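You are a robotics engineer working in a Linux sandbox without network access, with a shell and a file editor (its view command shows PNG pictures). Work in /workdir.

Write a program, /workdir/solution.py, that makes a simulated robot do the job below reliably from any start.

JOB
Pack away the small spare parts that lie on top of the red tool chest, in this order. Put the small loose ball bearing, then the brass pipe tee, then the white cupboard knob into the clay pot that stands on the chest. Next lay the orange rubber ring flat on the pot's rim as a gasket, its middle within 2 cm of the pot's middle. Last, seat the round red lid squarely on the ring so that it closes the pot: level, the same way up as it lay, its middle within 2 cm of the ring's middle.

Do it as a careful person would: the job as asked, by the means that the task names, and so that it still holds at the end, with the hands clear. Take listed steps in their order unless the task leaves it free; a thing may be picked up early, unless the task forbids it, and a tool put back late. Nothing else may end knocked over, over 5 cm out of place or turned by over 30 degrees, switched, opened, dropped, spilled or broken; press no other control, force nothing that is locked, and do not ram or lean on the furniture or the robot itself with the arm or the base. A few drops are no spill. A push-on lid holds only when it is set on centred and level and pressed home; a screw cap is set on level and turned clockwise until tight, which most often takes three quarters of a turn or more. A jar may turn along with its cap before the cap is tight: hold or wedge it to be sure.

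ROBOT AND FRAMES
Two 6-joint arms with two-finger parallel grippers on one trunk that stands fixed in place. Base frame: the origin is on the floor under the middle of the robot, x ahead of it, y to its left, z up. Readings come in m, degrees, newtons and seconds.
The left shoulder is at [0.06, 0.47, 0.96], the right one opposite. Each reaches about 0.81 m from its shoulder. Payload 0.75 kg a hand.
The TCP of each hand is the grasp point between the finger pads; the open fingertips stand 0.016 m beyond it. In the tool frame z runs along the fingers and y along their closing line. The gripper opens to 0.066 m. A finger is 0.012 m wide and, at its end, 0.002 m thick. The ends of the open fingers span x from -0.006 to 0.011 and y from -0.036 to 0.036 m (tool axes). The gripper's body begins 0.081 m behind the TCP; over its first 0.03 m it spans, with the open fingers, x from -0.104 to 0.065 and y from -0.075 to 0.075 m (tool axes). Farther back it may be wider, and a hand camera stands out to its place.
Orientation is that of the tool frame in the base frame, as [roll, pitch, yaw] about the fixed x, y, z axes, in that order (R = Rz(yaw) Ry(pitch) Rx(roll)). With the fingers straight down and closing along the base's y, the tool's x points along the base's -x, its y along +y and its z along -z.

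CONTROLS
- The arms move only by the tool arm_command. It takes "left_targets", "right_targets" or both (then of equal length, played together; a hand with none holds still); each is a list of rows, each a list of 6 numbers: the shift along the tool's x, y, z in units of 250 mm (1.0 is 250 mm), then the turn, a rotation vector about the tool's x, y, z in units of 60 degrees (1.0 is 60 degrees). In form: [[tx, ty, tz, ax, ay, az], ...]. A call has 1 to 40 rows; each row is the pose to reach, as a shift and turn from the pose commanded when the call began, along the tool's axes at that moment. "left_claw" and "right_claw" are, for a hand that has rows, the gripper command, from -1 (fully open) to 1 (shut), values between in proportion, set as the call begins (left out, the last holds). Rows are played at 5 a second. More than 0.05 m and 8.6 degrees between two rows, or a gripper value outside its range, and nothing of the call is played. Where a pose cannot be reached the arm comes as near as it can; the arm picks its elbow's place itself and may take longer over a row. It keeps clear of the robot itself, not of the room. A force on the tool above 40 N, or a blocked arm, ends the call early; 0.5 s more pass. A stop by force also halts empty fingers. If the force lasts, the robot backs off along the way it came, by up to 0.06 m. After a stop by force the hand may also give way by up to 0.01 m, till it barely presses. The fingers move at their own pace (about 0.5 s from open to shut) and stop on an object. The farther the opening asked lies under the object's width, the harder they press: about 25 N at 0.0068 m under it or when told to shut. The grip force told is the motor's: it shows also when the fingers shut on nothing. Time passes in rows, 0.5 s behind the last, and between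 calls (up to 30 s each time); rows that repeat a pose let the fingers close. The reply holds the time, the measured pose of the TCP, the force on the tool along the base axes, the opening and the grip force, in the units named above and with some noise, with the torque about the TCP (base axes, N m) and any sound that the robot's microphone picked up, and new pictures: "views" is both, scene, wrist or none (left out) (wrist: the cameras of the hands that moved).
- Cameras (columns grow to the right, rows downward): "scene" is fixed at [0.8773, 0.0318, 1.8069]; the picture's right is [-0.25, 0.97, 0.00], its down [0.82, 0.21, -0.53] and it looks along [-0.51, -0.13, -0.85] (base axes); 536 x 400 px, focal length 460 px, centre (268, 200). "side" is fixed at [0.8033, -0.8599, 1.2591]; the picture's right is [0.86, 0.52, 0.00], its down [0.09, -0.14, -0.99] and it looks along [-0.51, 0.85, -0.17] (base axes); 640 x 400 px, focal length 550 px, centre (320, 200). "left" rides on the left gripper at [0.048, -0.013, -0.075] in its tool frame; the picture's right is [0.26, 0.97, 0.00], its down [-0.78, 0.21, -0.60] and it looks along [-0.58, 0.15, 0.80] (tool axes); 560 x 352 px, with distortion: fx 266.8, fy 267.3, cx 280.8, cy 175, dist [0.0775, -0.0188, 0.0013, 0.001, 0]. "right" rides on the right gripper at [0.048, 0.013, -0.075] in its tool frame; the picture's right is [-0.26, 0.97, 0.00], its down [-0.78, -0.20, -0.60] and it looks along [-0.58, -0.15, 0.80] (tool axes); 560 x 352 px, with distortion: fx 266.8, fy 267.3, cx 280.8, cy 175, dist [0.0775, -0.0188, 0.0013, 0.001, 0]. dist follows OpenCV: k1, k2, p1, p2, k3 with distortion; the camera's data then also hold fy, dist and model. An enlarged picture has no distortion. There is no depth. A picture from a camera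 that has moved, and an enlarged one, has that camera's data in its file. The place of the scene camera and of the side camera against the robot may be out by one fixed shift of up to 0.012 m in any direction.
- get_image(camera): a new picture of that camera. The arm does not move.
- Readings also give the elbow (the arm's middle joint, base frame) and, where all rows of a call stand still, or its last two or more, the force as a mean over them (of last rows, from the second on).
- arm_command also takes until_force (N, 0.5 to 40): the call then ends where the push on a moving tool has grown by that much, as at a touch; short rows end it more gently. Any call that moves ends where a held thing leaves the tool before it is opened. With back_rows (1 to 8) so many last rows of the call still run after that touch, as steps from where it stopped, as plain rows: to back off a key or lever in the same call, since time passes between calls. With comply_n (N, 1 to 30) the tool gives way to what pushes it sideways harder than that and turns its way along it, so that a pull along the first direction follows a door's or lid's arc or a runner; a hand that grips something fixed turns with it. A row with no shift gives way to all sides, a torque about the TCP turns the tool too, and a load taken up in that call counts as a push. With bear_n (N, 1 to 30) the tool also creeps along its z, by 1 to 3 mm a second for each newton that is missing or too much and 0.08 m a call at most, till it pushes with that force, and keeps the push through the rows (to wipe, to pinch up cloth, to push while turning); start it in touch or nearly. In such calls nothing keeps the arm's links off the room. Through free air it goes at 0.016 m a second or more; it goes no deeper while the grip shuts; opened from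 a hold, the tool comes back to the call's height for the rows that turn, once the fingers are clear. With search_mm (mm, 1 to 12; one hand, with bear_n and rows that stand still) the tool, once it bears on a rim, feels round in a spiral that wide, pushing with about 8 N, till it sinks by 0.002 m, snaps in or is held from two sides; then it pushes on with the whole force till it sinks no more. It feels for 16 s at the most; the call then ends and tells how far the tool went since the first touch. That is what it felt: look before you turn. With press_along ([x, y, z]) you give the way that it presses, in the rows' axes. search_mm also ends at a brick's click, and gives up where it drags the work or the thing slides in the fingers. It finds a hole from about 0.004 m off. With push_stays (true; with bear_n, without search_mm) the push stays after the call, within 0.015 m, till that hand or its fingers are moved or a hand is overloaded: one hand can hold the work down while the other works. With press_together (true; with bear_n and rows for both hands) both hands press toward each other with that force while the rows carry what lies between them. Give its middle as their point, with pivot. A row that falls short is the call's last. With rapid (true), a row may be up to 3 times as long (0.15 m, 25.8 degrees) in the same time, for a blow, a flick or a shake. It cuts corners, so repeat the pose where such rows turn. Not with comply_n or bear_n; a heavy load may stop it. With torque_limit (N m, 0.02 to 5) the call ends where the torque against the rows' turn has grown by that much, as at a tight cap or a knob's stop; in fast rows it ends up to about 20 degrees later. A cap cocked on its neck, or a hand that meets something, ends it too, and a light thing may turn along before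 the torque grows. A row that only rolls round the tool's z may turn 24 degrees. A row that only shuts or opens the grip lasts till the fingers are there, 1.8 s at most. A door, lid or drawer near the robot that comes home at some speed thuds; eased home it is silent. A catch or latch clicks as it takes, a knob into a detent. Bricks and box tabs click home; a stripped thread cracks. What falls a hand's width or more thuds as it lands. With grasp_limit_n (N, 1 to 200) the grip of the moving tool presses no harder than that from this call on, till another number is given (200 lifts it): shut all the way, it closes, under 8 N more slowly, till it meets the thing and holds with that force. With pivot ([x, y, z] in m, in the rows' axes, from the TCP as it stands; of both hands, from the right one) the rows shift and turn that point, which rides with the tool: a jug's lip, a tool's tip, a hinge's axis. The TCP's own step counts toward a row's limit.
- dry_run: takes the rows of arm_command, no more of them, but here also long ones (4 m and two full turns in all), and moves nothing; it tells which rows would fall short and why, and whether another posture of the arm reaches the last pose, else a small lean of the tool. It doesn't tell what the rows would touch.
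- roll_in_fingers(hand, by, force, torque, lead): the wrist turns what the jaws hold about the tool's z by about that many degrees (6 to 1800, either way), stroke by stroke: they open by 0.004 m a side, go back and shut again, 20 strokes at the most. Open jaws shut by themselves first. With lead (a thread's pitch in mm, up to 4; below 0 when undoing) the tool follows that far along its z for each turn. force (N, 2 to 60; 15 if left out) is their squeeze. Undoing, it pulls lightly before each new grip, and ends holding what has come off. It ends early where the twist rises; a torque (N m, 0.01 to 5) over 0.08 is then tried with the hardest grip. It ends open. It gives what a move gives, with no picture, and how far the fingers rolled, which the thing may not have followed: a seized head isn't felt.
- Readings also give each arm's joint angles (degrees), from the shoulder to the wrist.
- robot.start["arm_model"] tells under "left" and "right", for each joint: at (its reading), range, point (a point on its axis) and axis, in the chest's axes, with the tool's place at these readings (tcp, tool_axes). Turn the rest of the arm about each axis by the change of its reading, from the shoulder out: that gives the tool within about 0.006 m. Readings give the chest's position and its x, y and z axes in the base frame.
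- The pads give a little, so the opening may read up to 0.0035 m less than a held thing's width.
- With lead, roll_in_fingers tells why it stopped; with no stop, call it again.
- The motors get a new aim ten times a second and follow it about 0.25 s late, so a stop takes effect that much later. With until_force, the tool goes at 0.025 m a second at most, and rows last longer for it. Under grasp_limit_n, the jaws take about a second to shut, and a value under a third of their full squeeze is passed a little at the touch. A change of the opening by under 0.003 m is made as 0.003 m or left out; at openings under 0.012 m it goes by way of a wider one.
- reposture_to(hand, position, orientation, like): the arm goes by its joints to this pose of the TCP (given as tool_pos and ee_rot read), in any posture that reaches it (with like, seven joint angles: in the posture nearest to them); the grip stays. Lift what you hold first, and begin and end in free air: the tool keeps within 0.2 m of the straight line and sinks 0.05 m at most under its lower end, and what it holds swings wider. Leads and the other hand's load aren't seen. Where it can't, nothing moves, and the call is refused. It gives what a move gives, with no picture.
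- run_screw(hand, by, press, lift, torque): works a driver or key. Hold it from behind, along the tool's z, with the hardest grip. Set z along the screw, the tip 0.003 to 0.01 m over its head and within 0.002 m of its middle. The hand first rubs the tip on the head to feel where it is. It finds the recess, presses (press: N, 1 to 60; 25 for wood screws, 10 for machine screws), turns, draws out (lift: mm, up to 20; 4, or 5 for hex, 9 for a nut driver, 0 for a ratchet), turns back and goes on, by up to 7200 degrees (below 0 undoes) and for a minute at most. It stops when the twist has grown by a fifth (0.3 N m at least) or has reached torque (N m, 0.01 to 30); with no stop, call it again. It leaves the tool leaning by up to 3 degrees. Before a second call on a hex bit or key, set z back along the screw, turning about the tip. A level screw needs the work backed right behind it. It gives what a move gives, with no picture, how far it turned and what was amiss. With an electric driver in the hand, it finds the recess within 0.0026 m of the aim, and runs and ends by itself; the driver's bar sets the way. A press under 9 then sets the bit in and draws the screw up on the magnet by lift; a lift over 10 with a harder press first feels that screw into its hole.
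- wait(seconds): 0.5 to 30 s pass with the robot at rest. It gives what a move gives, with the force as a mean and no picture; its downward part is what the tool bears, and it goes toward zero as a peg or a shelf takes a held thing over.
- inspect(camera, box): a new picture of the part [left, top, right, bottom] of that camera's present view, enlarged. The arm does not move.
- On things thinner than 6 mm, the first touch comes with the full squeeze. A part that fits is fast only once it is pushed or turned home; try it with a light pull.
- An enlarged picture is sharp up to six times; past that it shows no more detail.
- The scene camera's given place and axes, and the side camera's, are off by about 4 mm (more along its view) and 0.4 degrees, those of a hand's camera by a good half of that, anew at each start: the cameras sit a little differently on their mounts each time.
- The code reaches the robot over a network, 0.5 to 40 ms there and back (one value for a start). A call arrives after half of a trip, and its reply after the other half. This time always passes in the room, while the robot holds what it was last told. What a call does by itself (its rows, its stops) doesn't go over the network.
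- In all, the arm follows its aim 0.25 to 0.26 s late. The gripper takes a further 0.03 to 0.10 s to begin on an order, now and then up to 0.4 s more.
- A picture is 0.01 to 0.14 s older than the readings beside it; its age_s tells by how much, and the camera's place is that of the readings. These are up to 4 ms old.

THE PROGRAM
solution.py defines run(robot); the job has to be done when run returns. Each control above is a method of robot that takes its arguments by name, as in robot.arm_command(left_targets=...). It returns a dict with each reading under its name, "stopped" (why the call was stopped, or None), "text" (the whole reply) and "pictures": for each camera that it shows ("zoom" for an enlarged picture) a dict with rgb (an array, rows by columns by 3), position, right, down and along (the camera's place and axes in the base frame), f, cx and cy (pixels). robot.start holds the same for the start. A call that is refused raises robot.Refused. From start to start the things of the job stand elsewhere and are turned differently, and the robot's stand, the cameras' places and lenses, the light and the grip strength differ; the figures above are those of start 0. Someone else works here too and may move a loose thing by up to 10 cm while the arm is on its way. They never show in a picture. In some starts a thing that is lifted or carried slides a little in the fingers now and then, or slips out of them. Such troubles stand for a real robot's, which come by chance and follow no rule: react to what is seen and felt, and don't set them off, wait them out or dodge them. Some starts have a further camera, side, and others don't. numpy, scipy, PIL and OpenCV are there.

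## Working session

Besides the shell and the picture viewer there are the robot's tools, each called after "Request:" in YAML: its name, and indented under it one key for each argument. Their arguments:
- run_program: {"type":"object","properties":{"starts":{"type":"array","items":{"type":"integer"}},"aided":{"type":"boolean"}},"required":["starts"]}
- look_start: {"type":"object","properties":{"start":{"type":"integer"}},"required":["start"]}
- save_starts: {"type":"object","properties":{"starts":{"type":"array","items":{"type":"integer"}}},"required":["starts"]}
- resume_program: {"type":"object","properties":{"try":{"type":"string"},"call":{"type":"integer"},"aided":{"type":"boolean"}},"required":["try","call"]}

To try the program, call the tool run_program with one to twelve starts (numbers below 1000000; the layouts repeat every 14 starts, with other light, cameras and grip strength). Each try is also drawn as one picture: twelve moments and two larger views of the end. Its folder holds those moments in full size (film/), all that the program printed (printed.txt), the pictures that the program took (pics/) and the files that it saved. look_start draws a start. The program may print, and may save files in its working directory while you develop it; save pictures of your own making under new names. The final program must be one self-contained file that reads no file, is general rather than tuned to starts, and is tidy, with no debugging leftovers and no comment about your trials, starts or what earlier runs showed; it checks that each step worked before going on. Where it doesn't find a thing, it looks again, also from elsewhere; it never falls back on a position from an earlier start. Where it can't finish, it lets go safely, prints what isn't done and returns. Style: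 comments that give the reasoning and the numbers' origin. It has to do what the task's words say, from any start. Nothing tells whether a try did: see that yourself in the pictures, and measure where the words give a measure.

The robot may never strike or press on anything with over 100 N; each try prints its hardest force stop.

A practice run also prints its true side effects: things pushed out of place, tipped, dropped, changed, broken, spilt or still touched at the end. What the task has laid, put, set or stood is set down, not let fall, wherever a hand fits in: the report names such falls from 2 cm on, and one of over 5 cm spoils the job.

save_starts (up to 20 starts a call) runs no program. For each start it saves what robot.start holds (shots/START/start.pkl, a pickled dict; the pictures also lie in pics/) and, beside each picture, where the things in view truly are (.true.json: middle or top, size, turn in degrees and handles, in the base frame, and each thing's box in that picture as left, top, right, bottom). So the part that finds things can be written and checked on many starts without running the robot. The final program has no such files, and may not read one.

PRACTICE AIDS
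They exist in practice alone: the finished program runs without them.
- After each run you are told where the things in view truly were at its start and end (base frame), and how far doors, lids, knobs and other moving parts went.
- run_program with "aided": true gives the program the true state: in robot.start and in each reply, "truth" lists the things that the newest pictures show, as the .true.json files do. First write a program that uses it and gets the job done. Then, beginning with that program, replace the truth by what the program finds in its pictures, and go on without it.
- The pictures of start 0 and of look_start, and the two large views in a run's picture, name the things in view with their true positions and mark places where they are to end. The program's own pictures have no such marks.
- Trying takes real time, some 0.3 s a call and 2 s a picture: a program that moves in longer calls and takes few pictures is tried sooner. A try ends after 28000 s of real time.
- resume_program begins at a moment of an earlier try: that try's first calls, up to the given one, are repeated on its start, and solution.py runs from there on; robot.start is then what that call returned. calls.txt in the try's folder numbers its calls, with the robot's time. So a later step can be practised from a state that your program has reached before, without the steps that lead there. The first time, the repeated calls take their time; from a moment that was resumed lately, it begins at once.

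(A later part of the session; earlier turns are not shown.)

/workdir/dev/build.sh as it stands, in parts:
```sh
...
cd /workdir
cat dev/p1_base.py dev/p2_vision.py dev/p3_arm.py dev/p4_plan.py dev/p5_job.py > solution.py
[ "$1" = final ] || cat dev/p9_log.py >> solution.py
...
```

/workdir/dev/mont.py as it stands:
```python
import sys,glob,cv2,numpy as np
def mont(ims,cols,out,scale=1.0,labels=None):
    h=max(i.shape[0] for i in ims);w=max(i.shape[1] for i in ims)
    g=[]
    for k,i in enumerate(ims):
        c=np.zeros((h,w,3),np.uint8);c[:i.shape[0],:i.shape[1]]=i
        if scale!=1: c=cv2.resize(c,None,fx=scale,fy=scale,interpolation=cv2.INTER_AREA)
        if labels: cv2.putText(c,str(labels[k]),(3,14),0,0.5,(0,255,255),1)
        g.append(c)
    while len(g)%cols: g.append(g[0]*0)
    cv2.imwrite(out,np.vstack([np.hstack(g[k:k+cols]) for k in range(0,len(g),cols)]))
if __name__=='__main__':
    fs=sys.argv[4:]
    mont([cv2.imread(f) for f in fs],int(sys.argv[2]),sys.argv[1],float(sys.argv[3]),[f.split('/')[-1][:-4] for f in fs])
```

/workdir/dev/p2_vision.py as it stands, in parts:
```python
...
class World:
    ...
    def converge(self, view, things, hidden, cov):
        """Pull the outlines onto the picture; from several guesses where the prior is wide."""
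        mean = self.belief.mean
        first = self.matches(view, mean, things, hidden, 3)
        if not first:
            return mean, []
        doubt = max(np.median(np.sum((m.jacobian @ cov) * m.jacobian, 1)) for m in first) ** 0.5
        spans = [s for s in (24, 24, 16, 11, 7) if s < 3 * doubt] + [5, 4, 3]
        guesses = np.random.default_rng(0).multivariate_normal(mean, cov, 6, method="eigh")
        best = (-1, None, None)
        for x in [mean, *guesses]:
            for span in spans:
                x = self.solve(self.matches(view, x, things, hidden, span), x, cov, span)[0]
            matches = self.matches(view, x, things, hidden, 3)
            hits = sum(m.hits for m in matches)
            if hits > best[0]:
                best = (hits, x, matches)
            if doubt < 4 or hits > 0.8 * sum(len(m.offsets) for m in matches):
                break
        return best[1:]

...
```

```bash
cd /workdir; python3 dev/replay.py '007_start0' 26 80 | cut -c1-170 | grep -v "view scene.*blk"; python3 dev/replay.py '007_start0' 26 52 -q >/dev/null
```

```text
26 left 7 rows tip (551.0 187.3 121.9) tilt 13 gap 65.7 F [-28.3, 15.0, -13.6] ring(-38.1 -19.4) 
     miss (-0.2 -1.0 1.6)
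  26 view left ring+0.96 pot+1.00 
27 left 7 rows tip (567.3 180.6 48.5) tilt 12 gap 65.7 F [5.0, -2.6, 6.8] ring(-22.4 -26.2) 
     miss (2.0 0.0 1.7)
  27 view left ring+0.89 
28 left 6 rows tip (566.7 177.3 20.2) tilt 12 gap 25.5 F [-17.1, 10.0, -2.9] ring(-22.8 -29.6) 
     miss (-2.2 -0.8 -5.0)
  28 view left ring+0.97 
29 left 4 rows tip (571.1 175.4 11.4) tilt 12 gap 25.5 F [-6.2, 2.8, 2.3] ring(-18.4 -31.7) 
     miss (-0.6 -1.1 1.9)
30 left 3 rows tip (572.2 175.7 9.4) tilt 12 gap 25.5 F [5.5, -5.4, 7.3] ring(-17.2 -31.4) 
     miss (0.6 -0.7 -0.1)
31 left 4 rows tip (573.9 175.1 0.9) tilt 12 gap 25.5 F [-25.4, 14.3, -0.6] ring(-15.6 -32.0) 
     miss (0.1 -0.1 3.1)
32 left 4 rows tip (576.7 179.2 0.8) tilt 12 gap 8.0 F [10.0, -4.3, 10.9] ring(-12.7 -27.9) 
33 left 4 rows tip (575.7 179.4 11.2) tilt 12 gap 8.0 F [-1.3, -0.4, -6.5] pot(86.4 87.2) 
     miss (-1.1 0.1 -1.5)
34 left 8 rows tip (557.3 193.7 122.8) tilt 12 gap 8.0 F [-29.0, 15.3, -12.2] pot(68.0 101.5) 
     miss (1.0 2.2 2.8)
  34 view left ring+0.89 pot?0.75 ring@(87.3 131.4 121.8)t0 true(88.0 132.0 124.0)t0
35 left 9 rows tip (455.1 78.7 117.8) tilt 12 gap 8.0 F [25.6, -23.1, 11.3] pot(-34.2 -13.5) 
     miss (-0.2 -0.1 -2.2)
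  35 view left ring+0.93 pot+0.93 tee+0.80 brg+1.00 blk?0.08 ring@(-3.3 6.4 117.3)t0 true(-3.0 7.0 120.0)t0
  36 view scene ring+0.72 pot+0.95 tee+0.90 ring@(-3.5 6.6 117.0)t0 true(-3.0 7.0 120.0)t0
37 left 4 rows tip (458.8 72.4 89.1) tilt 13 gap 8.0 F [3.5, -2.6, 7.6] pot(-30.4 -20.0) 
     miss (-0.3 -0.3 4.3)
  37 view left ring+0.81 pot+0.94 tee+0.63 brg+1.00 ring@(0.2 -0.8 88.9)t1 true(0.0 0.0 91.0)t1
  38 view scene ring+0.60 pot+0.88 tee+0.93 ring@(-0.2 -0.6 89.0)t1 true(0.0 0.0 91.0)t1
39 left 4 rows tip (459.8 72.7 79.8) tilt 12 gap 8.0 F [3.7, -3.8, 7.7] pot(-29.5 -19.7) 
     miss (0.6 -0.1 0.4)
40 left 4 rows tip (459.7 73.1 72.2) tilt 12 gap 8.0 F [20.3, -19.5, 7.1] pot(-29.6 -19.3) 
     miss (0.5 0.3 1.8)
  40 view left ring+0.89 pot+0.93 tee+0.74 brg+0.96 ring@(0.8 0.2 71.9)t0 true(1.0 0.0 74.0)t1
  41 view scene ring?0.57 pot+0.83 tee+0.93 ring@(0.6 0.4 71.9)t0 true(1.0 0.0 74.0)t1
42 left 4 rows tip (459.9 73.0 72.1) tilt 13 gap 17.9 F [12.3, -11.2, 5.9] pot(-29.4 -19.2) 
43 left 4 rows tip (458.7 73.5 83.5) tilt 12 gap 17.9 F [-4.0, 3.9, 1.7] pot(-30.5 -18.6) 
     miss (-1.1 0.6 -0.6)
44 left 5 rows tip (454.9 80.5 115.9) tilt 12 gap 17.9 F [-0.6, -0.1, -9.8] pot(-34.4 -11.6) 
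     miss (0.6 0.6 -4.0)
45 left 4 rows tip (455.4 80.9 118.7) tilt 12 gap 66.1 F [-2.9, 1.9, -8.4] pot(-33.9 -11.3) 
  45 view left ring+0.72 pot?0.38 tee+0.78 brg+1.00 ring@(-4.8 1.7 73.2)t8 true(1.0 0.0 73.0)t0
  46 view scene ring?0.10 pot+0.76 tee+0.93 ring@(-4.9 1.8 73.2)t8 true(1.0 0.0 73.0)t0
48 left 7 rows tip (359.7 114.6 122.4) tilt 1 gap 66.1 F [16.5, -17.5, 5.5] lid(25.7 21.2) 
     miss (0.3 0.1 2.4)
  48 view left ring+0.93 lid+1.00 pot+1.00 brg+1.00 tee?0.46 blk+0.81 ring@(0.2 1.1 72.0)t1 true(1.0 0.0 73.0)t0
49 left 6 rows tip (360.9 115.1 53.7) tilt 1 gap 66.1 F [2.7, -2.2, 7.1] lid(27.0 21.0) 
     miss (1.7 -0.2 2.3)
  49 view left ring+0.68 lid+1.00 pot+0.67 brg+1.00 tee?0.51 blk+0.79 ring@(0.4 1.2 71.6)t1 true(1.0 0.0 73.0)t0
50 left 6 rows tip (359.0 114.8 30.0) tilt 0 gap 16.7 F [2.2, -3.1, 7.3] lid(25.1 20.5) 
     miss (-0.2 -0.7 0.6)
  50 view left lid-0.00 tee+0.57 blk?0.00 ring@(0.5 1.2 71.6)t1 true(1.0 0.0 73.0)t0
red lid: the red lid is not seen where it was
51 left 4 rows tip (357.4 116.6 38.5) tilt 1 gap 16.7 F [0.2, 0.7, -9.6] pot(-132.2 25.0) 
     miss (-1.5 1.6 -3.4)
52 left 7 rows tip (358.7 116.1 120.4) tilt 1 gap 16.7 F [-14.3, 16.1, -10.2] pot(-130.8 24.5) 
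     miss (0.3 0.1 0.4)
54 left 9 rows tip (363.2 42.6 121.9) tilt 0 gap 66.1 F [-17.7, 27.4, -12.7] lid(-38.4 -4.1) 
     miss (-0.5 -0.6 1.8)
  54 view left ring+0.94 lid+0.99 brg+1.00 tee+0.56 pot+0.85 blk+0.70 ring@(0.6 -0.2 71.8)t1 true(1.0 0.0 73.0)t0
55 left 6 rows tip (374.4 29.7 54.9) tilt 1 gap 66.1 F [2.1, -4.4, 7.6] lid(-27.4 -17.8) 
     miss (1.1 -1.2 3.4)
  55 view left ring?0.12 lid+1.00 brg+1.00 tee+0.70 pot?0.57 blk+0.69 ring@(0.6 -0.2 71.8)t1 true(1.0 0.0 73.0)t0
56 left 6 rows tip (374.0 30.8 29.3) tilt 0 gap 16.7 F [3.0, -5.7, 6.8] lid(-27.8 -16.7) 
     miss (0.7 -0.3 -0.2)
  56 view left lid+1.00 pot?0.33 ring@(0.6 -0.2 71.9)t1 true(1.0 0.0 73.0)t0
57 left 5 rows tip (373.7 30.7 13.0) tilt 0 gap 16.7 F [4.3, -3.3, 6.8] lid(-28.1 -16.8) 
     miss (0.5 -0.4 -0.5)
58 left 4 rows tip (372.3 30.2 2.4) tilt 0 gap 16.7 F [3.6, -4.4, 7.3] lid(-29.5 -17.3) 
     miss (-0.9 -0.8 0.9)
59 left 4 rows tip (372.4 30.4 1.6) tilt 0 gap 0.0 F [5.7, -6.6, 9.5] lid(-29.4 -17.2) 
60 left 4 rows tip (370.2 31.7 10.7) tilt 1 gap 0.0 F [5.6, -7.0, -3.9] brg(-20.9 76.7) 
     miss (-2.2 1.3 -2.9)
61 left 8 rows tip (360.6 43.1 121.7) tilt 1 gap 0.0 F [-17.0, 24.7, -12.9] brg(-30.6 88.0) 
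     miss (-0.3 0.1 1.8)
  61 view left ring?0.55 lid+1.00 pot?1.00 ring@(0.6 -0.2 71.9)t1 true(1.0 0.0 73.0)t0 lid@(-102.4 -28.2 118.3)t3 true(-103.0 -28.0 124.0)t1
62 left 22 rows tip (459.9 113.9 117.7) tilt 3 gap 0.0 F [14.6, -13.3, 3.2] pot(-29.2 21.9) 
     miss (1.0 -0.5 -2.2)
  62 view left ring?0.17 lid+1.00 pot?0.76 ring@(0.6 -0.2 71.9)t1 true(1.0 0.0 73.0)t0 lid@(-2.8 1.5 114.9)t0 true(-3.0 2.0 120.0)t2
  63 view scene ring?0.26 lid+0.74 pot+0.84 tee+0.98 ring@(0.0 -0.1 71.9)t1 true(1.0 0.0 73.0)t0 lid@(-4.7 2.1 120.9)t7 true(-3.0 2.0 120.0)t2
red lid: a pose is out of the left arm's reach
65 left 5 rows tip (455.8 110.2 121.6) tilt 3 gap 0.0 F [-19.0, 19.3, -11.3] pot(-34.1 18.4) 
     miss (-1.1 -0.3 1.6)
  65 view left ring?0.19 lid+1.00 pot?0.11 ring@(0.0 -0.1 71.9)t1 true(1.0 0.0 73.0)t0 lid@(-5.5 2.3 119.5)t1 true(-5.0 2.0 124.0)t2
  66 view scene ring?0.29 lid+0.66 pot+0.90 tee+0.98 ring@(-0.0 -0.1 71.9)t1 true(1.0 0.0 73.0)t0 lid@(-6.4 1.7 124.5)t6 true(-5.0 1.0 124.0)t2
red lid: a pose is out of the left arm's reach
68 left 4 rows tip (460.8 107.1 121.1) tilt 4 gap 0.0 F [-4.3, 3.5, 0.7] pot(-29.2 15.2) 
     miss (1.2 -1.0 1.1)
  68 view left ring?0.21 lid+1.00 pot?0.15 ring@(-0.0 -0.1 71.9)t1 true(1.0 0.0 73.0)t0 lid@(-0.0 -0.5 119.8)t2 true(1.0 -1.0 124.0)t3
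  69 view scene ring?0.26 lid+0.72 pot+0.88 tee+0.98 ring@(-0.1 -0.1 71.9)t1 true(1.0 0.0 73.0)t0 lid@(-0.8 -0.7 124.8)t7 true(1.0 -1.0 124.0)t3
red lid: a pose is out of the left arm's reach
Not done: the red lid could not be put in its place
70 left 24 rows tip (460.7 108.2 86.3) tilt 4 gap 0.0 F [-18.7, 17.4, -7.4] ring(-29.4 16.4) 
     miss (85.2 -201.7 -33.6)
```

View /tmp/a.png

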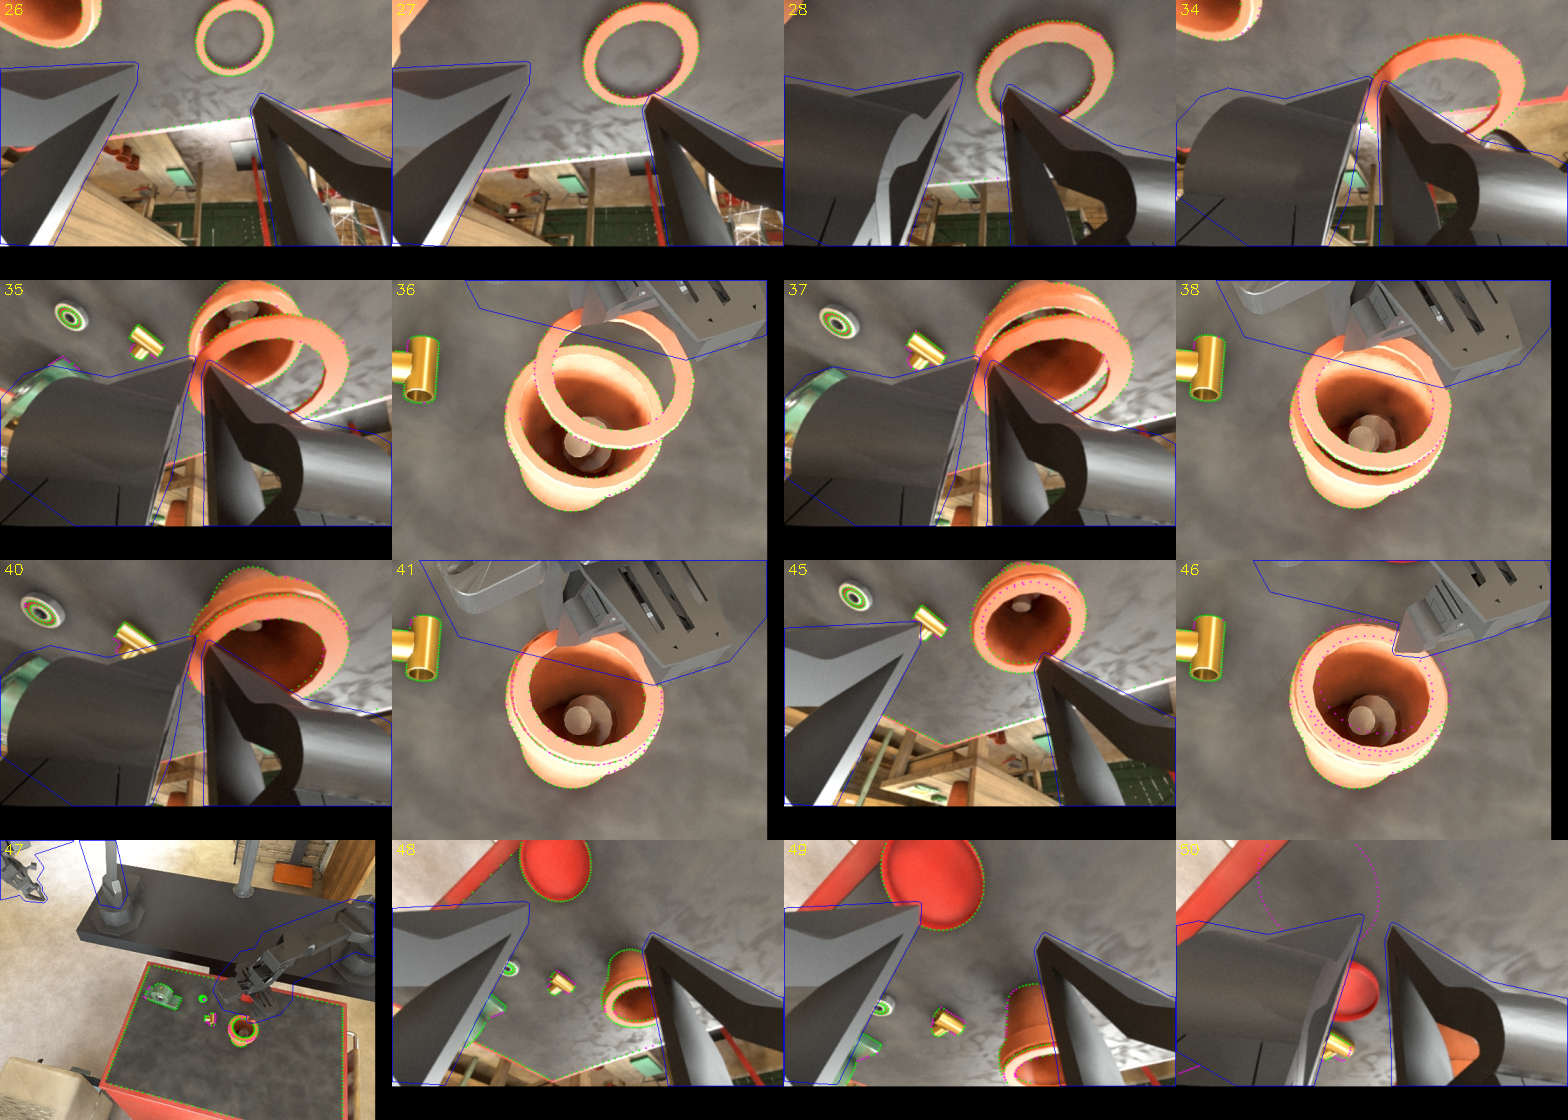

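```bash
cd /workdir; python3 - <<'E'
import sys; sys.path.insert(0,'dev'); from sub import sub
sub('p2_vision.py','''        guesses = np.random.default_rng(0).multivariate_normal(mean, cov, 6, method="eigh")
''','''        root = np.linalg.cholesky(cov + 1e-10 * np.eye(len(mean)))
        guesses = mean + np.random.default_rng(0).standard_normal((6, len(mean))) @ root.T
''')
E
python3 dev/replay.py '007_start7' 9 40 | cut -c1-170 | grep -v "view scene.*blk"; cp /tmp/a.png /tmp/b.png; ls runs/007_start0/pics/*.png | tail -14 | xargs python3 dev/mont.py /tmp/a.png 4 0.7
```

```text
9 right 5 rows tip (435.6 -69.1 31.4) tilt 4 gap 46.9 F [18.6, 21.3, 3.7] knob(-3.0 -0.9) 
     miss (-1.1 -0.2 1.4)
  9 view right knob+1.00 pot?0.46 blk?0.62 
10 right 5 rows tip (438.4 -68.0 15.7) tilt 4 gap 46.9 F [-1.7, -1.6, 4.2] knob(-0.2 0.2) 
     miss (0.7 0.5 1.6)
11 right 5 rows tip (440.2 -68.6 3.8) tilt 4 gap 46.9 F [2.6, 1.8, 6.0] knob(1.6 -0.4) 
     miss (1.6 -0.4 1.8)
12 right 4 rows tip (440.1 -68.5 3.4) tilt 4 gap 30.1 F [-5.8, -6.3, 4.3] knob(1.5 -0.3) 
13 right 4 rows tip (439.8 -69.8 14.9) tilt 4 gap 30.1 F [0.0, -2.4, -8.7] pot(-82.2 -20.3) 
     miss (-0.2 -1.3 -0.5)
14 right 8 rows tip (424.6 -76.2 121.5) tilt 4 gap 30.1 F [-10.1, -12.9, -5.8] pot(-97.4 -26.7) 
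     miss (-2.2 0.9 1.5)
  14 view right knob+0.78 pot+0.89 blk+0.82 knob@(-98.9 -26.6 117.4)t1 true(-99.0 -25.0 130.0)t1
15 right 10 rows tip (509.6 -63.3 117.2) tilt 24 gap 30.1 F [21.8, 20.6, 8.2] pot(-13.6 -13.1) 
     miss (0.7 -0.1 -2.9)
  15 view right knob?0.17 pot+0.98 tee?0.04 lid?0.30 knob@(-14.3 -9.8 113.8)t21 true(-17.0 -12.0 125.0)t20
16 right 4 rows tip (519.2 -56.1 92.8) tilt 24 gap 30.1 F [-3.0, -3.1, 2.7] pot(-3.5 -5.6) 
     miss (0.7 -1.6 3.4)
  16 view right knob+0.65 pot+0.94 tee?0.00 knob@(-2.7 -4.5 89.1)t22 true(-5.0 -7.0 101.0)t20
17 right 6 rows tip (524.4 -47.3 72.4) tilt 24 gap 30.1 F [-12.8, -12.8, -1.9] pot(1.8 3.3) 
     miss (0.2 1.9 0.7)
  17 view right knob+0.56 pot+0.92 knob@(2.7 4.1 68.6)t22 true(0.0 2.0 80.0)t20
18 right 6 rows tip (530.2 -43.8 53.6) tilt 24 gap 30.1 F [-16.4, -14.8, -1.9] pot(7.8 7.2) 
     miss (0.2 0.5 -0.1)
19 right 4 rows tip (530.2 -43.8 53.5) tilt 24 gap 35.3 F [10.0, 8.8, 4.1] pot(7.8 7.2) 
20 right 6 rows tip (523.0 -50.3 65.5) tilt 23 gap 35.3 F [23.0, 20.6, 3.3] pot(0.6 0.7) 
     miss (-1.0 -0.7 -6.1)
21 right 6 rows tip (507.5 -64.2 121.3) tilt 24 gap 35.3 F [-0.4, -0.8, -7.3] pot(-14.9 -13.3) 
     miss (-0.7 -0.1 1.4)
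  21 view right pot+0.96 tee?0.05 lid?0.50 
23 right 33 rows tip (240.0 -615.2 186.9) tilt 15 gap 35.3 F [10.3, -6.7, 5.2] blk(-302.6 -348.9) 
     miss (-3.4 0.1 -0.7)
24 left 25 rows tip (585.2 273.4 120.9) tilt 40 gap 66.1 F [-13.6, 5.8, -1.0] ring(-81.2 61.4) 
     miss (-2.4 -4.9 0.9)
  24 view left ring+0.89 
25 left 8 rows tip (653.1 249.9 37.2) tilt 40 gap 66.1 F [-18.5, 7.3, -0.5] ring(-15.2 37.9) 
     miss (-0.7 -5.1 -1.4)
  25 view left ring+0.92 
26 left 6 rows tip (668.1 250.4 21.8) tilt 40 gap 25.2 F [-22.2, 7.5, -1.4] ring(-0.7 38.5) 
     miss (0.4 0.3 0.0)
  26 view left ring+0.95 
27 left 5 rows tip (676.6 248.1 8.2) tilt 39 gap 25.2 F [-22.0, 9.2, -0.7] ring(7.7 36.2) 
     miss (-0.8 1.5 -1.3)
28 left 3 rows tip (677.1 245.7 9.2) tilt 40 gap 25.2 F [10.8, -3.5, 1.7] ring(8.2 33.8) 
     miss (-0.3 -0.9 -0.3)
29 left 4 rows tip (685.2 243.7 3.5) tilt 40 gap 25.2 F [-22.2, 8.1, 2.7] ring(16.3 31.7) 
     miss (0.6 -0.3 3.2)
30 left 4 rows tip (685.7 243.1 3.9) tilt 40 gap 7.0 F [-21.6, 6.6, 0.9] ring(16.8 31.2) 
31 left 4 rows tip (685.2 243.3 8.9) tilt 40 gap 7.0 F [2.4, -1.0, -7.9] lid(265.3 71.6) 
     miss (-0.5 0.1 -7.0)
32 left 10 rows tip (599.2 277.5 124.6) tilt 40 gap 7.0 F [19.5, -7.1, 0.4] lid(179.2 105.9) 
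     miss (1.0 2.2 4.6)
  32 view left ring+0.86 ring@(54.8 295.3 122.0)t1 true(54.0 296.0 124.0)t1
rubber ring: the left arm cannot reach the pot's rim
rubber ring: the left arm cannot reach the pot's rim
rubber ring: the left arm cannot reach the pot's rim
rubber ring: the left arm cannot reach the pot's rim
Not done: the rubber ring could not be put in its place
36 left 12 rows tip (433.9 221.5 123.4) tilt 1 gap 7.0 F [-15.2, 11.2, -7.9] lid(13.9 49.6) 
     miss (-1.1 1.5 3.5)
```

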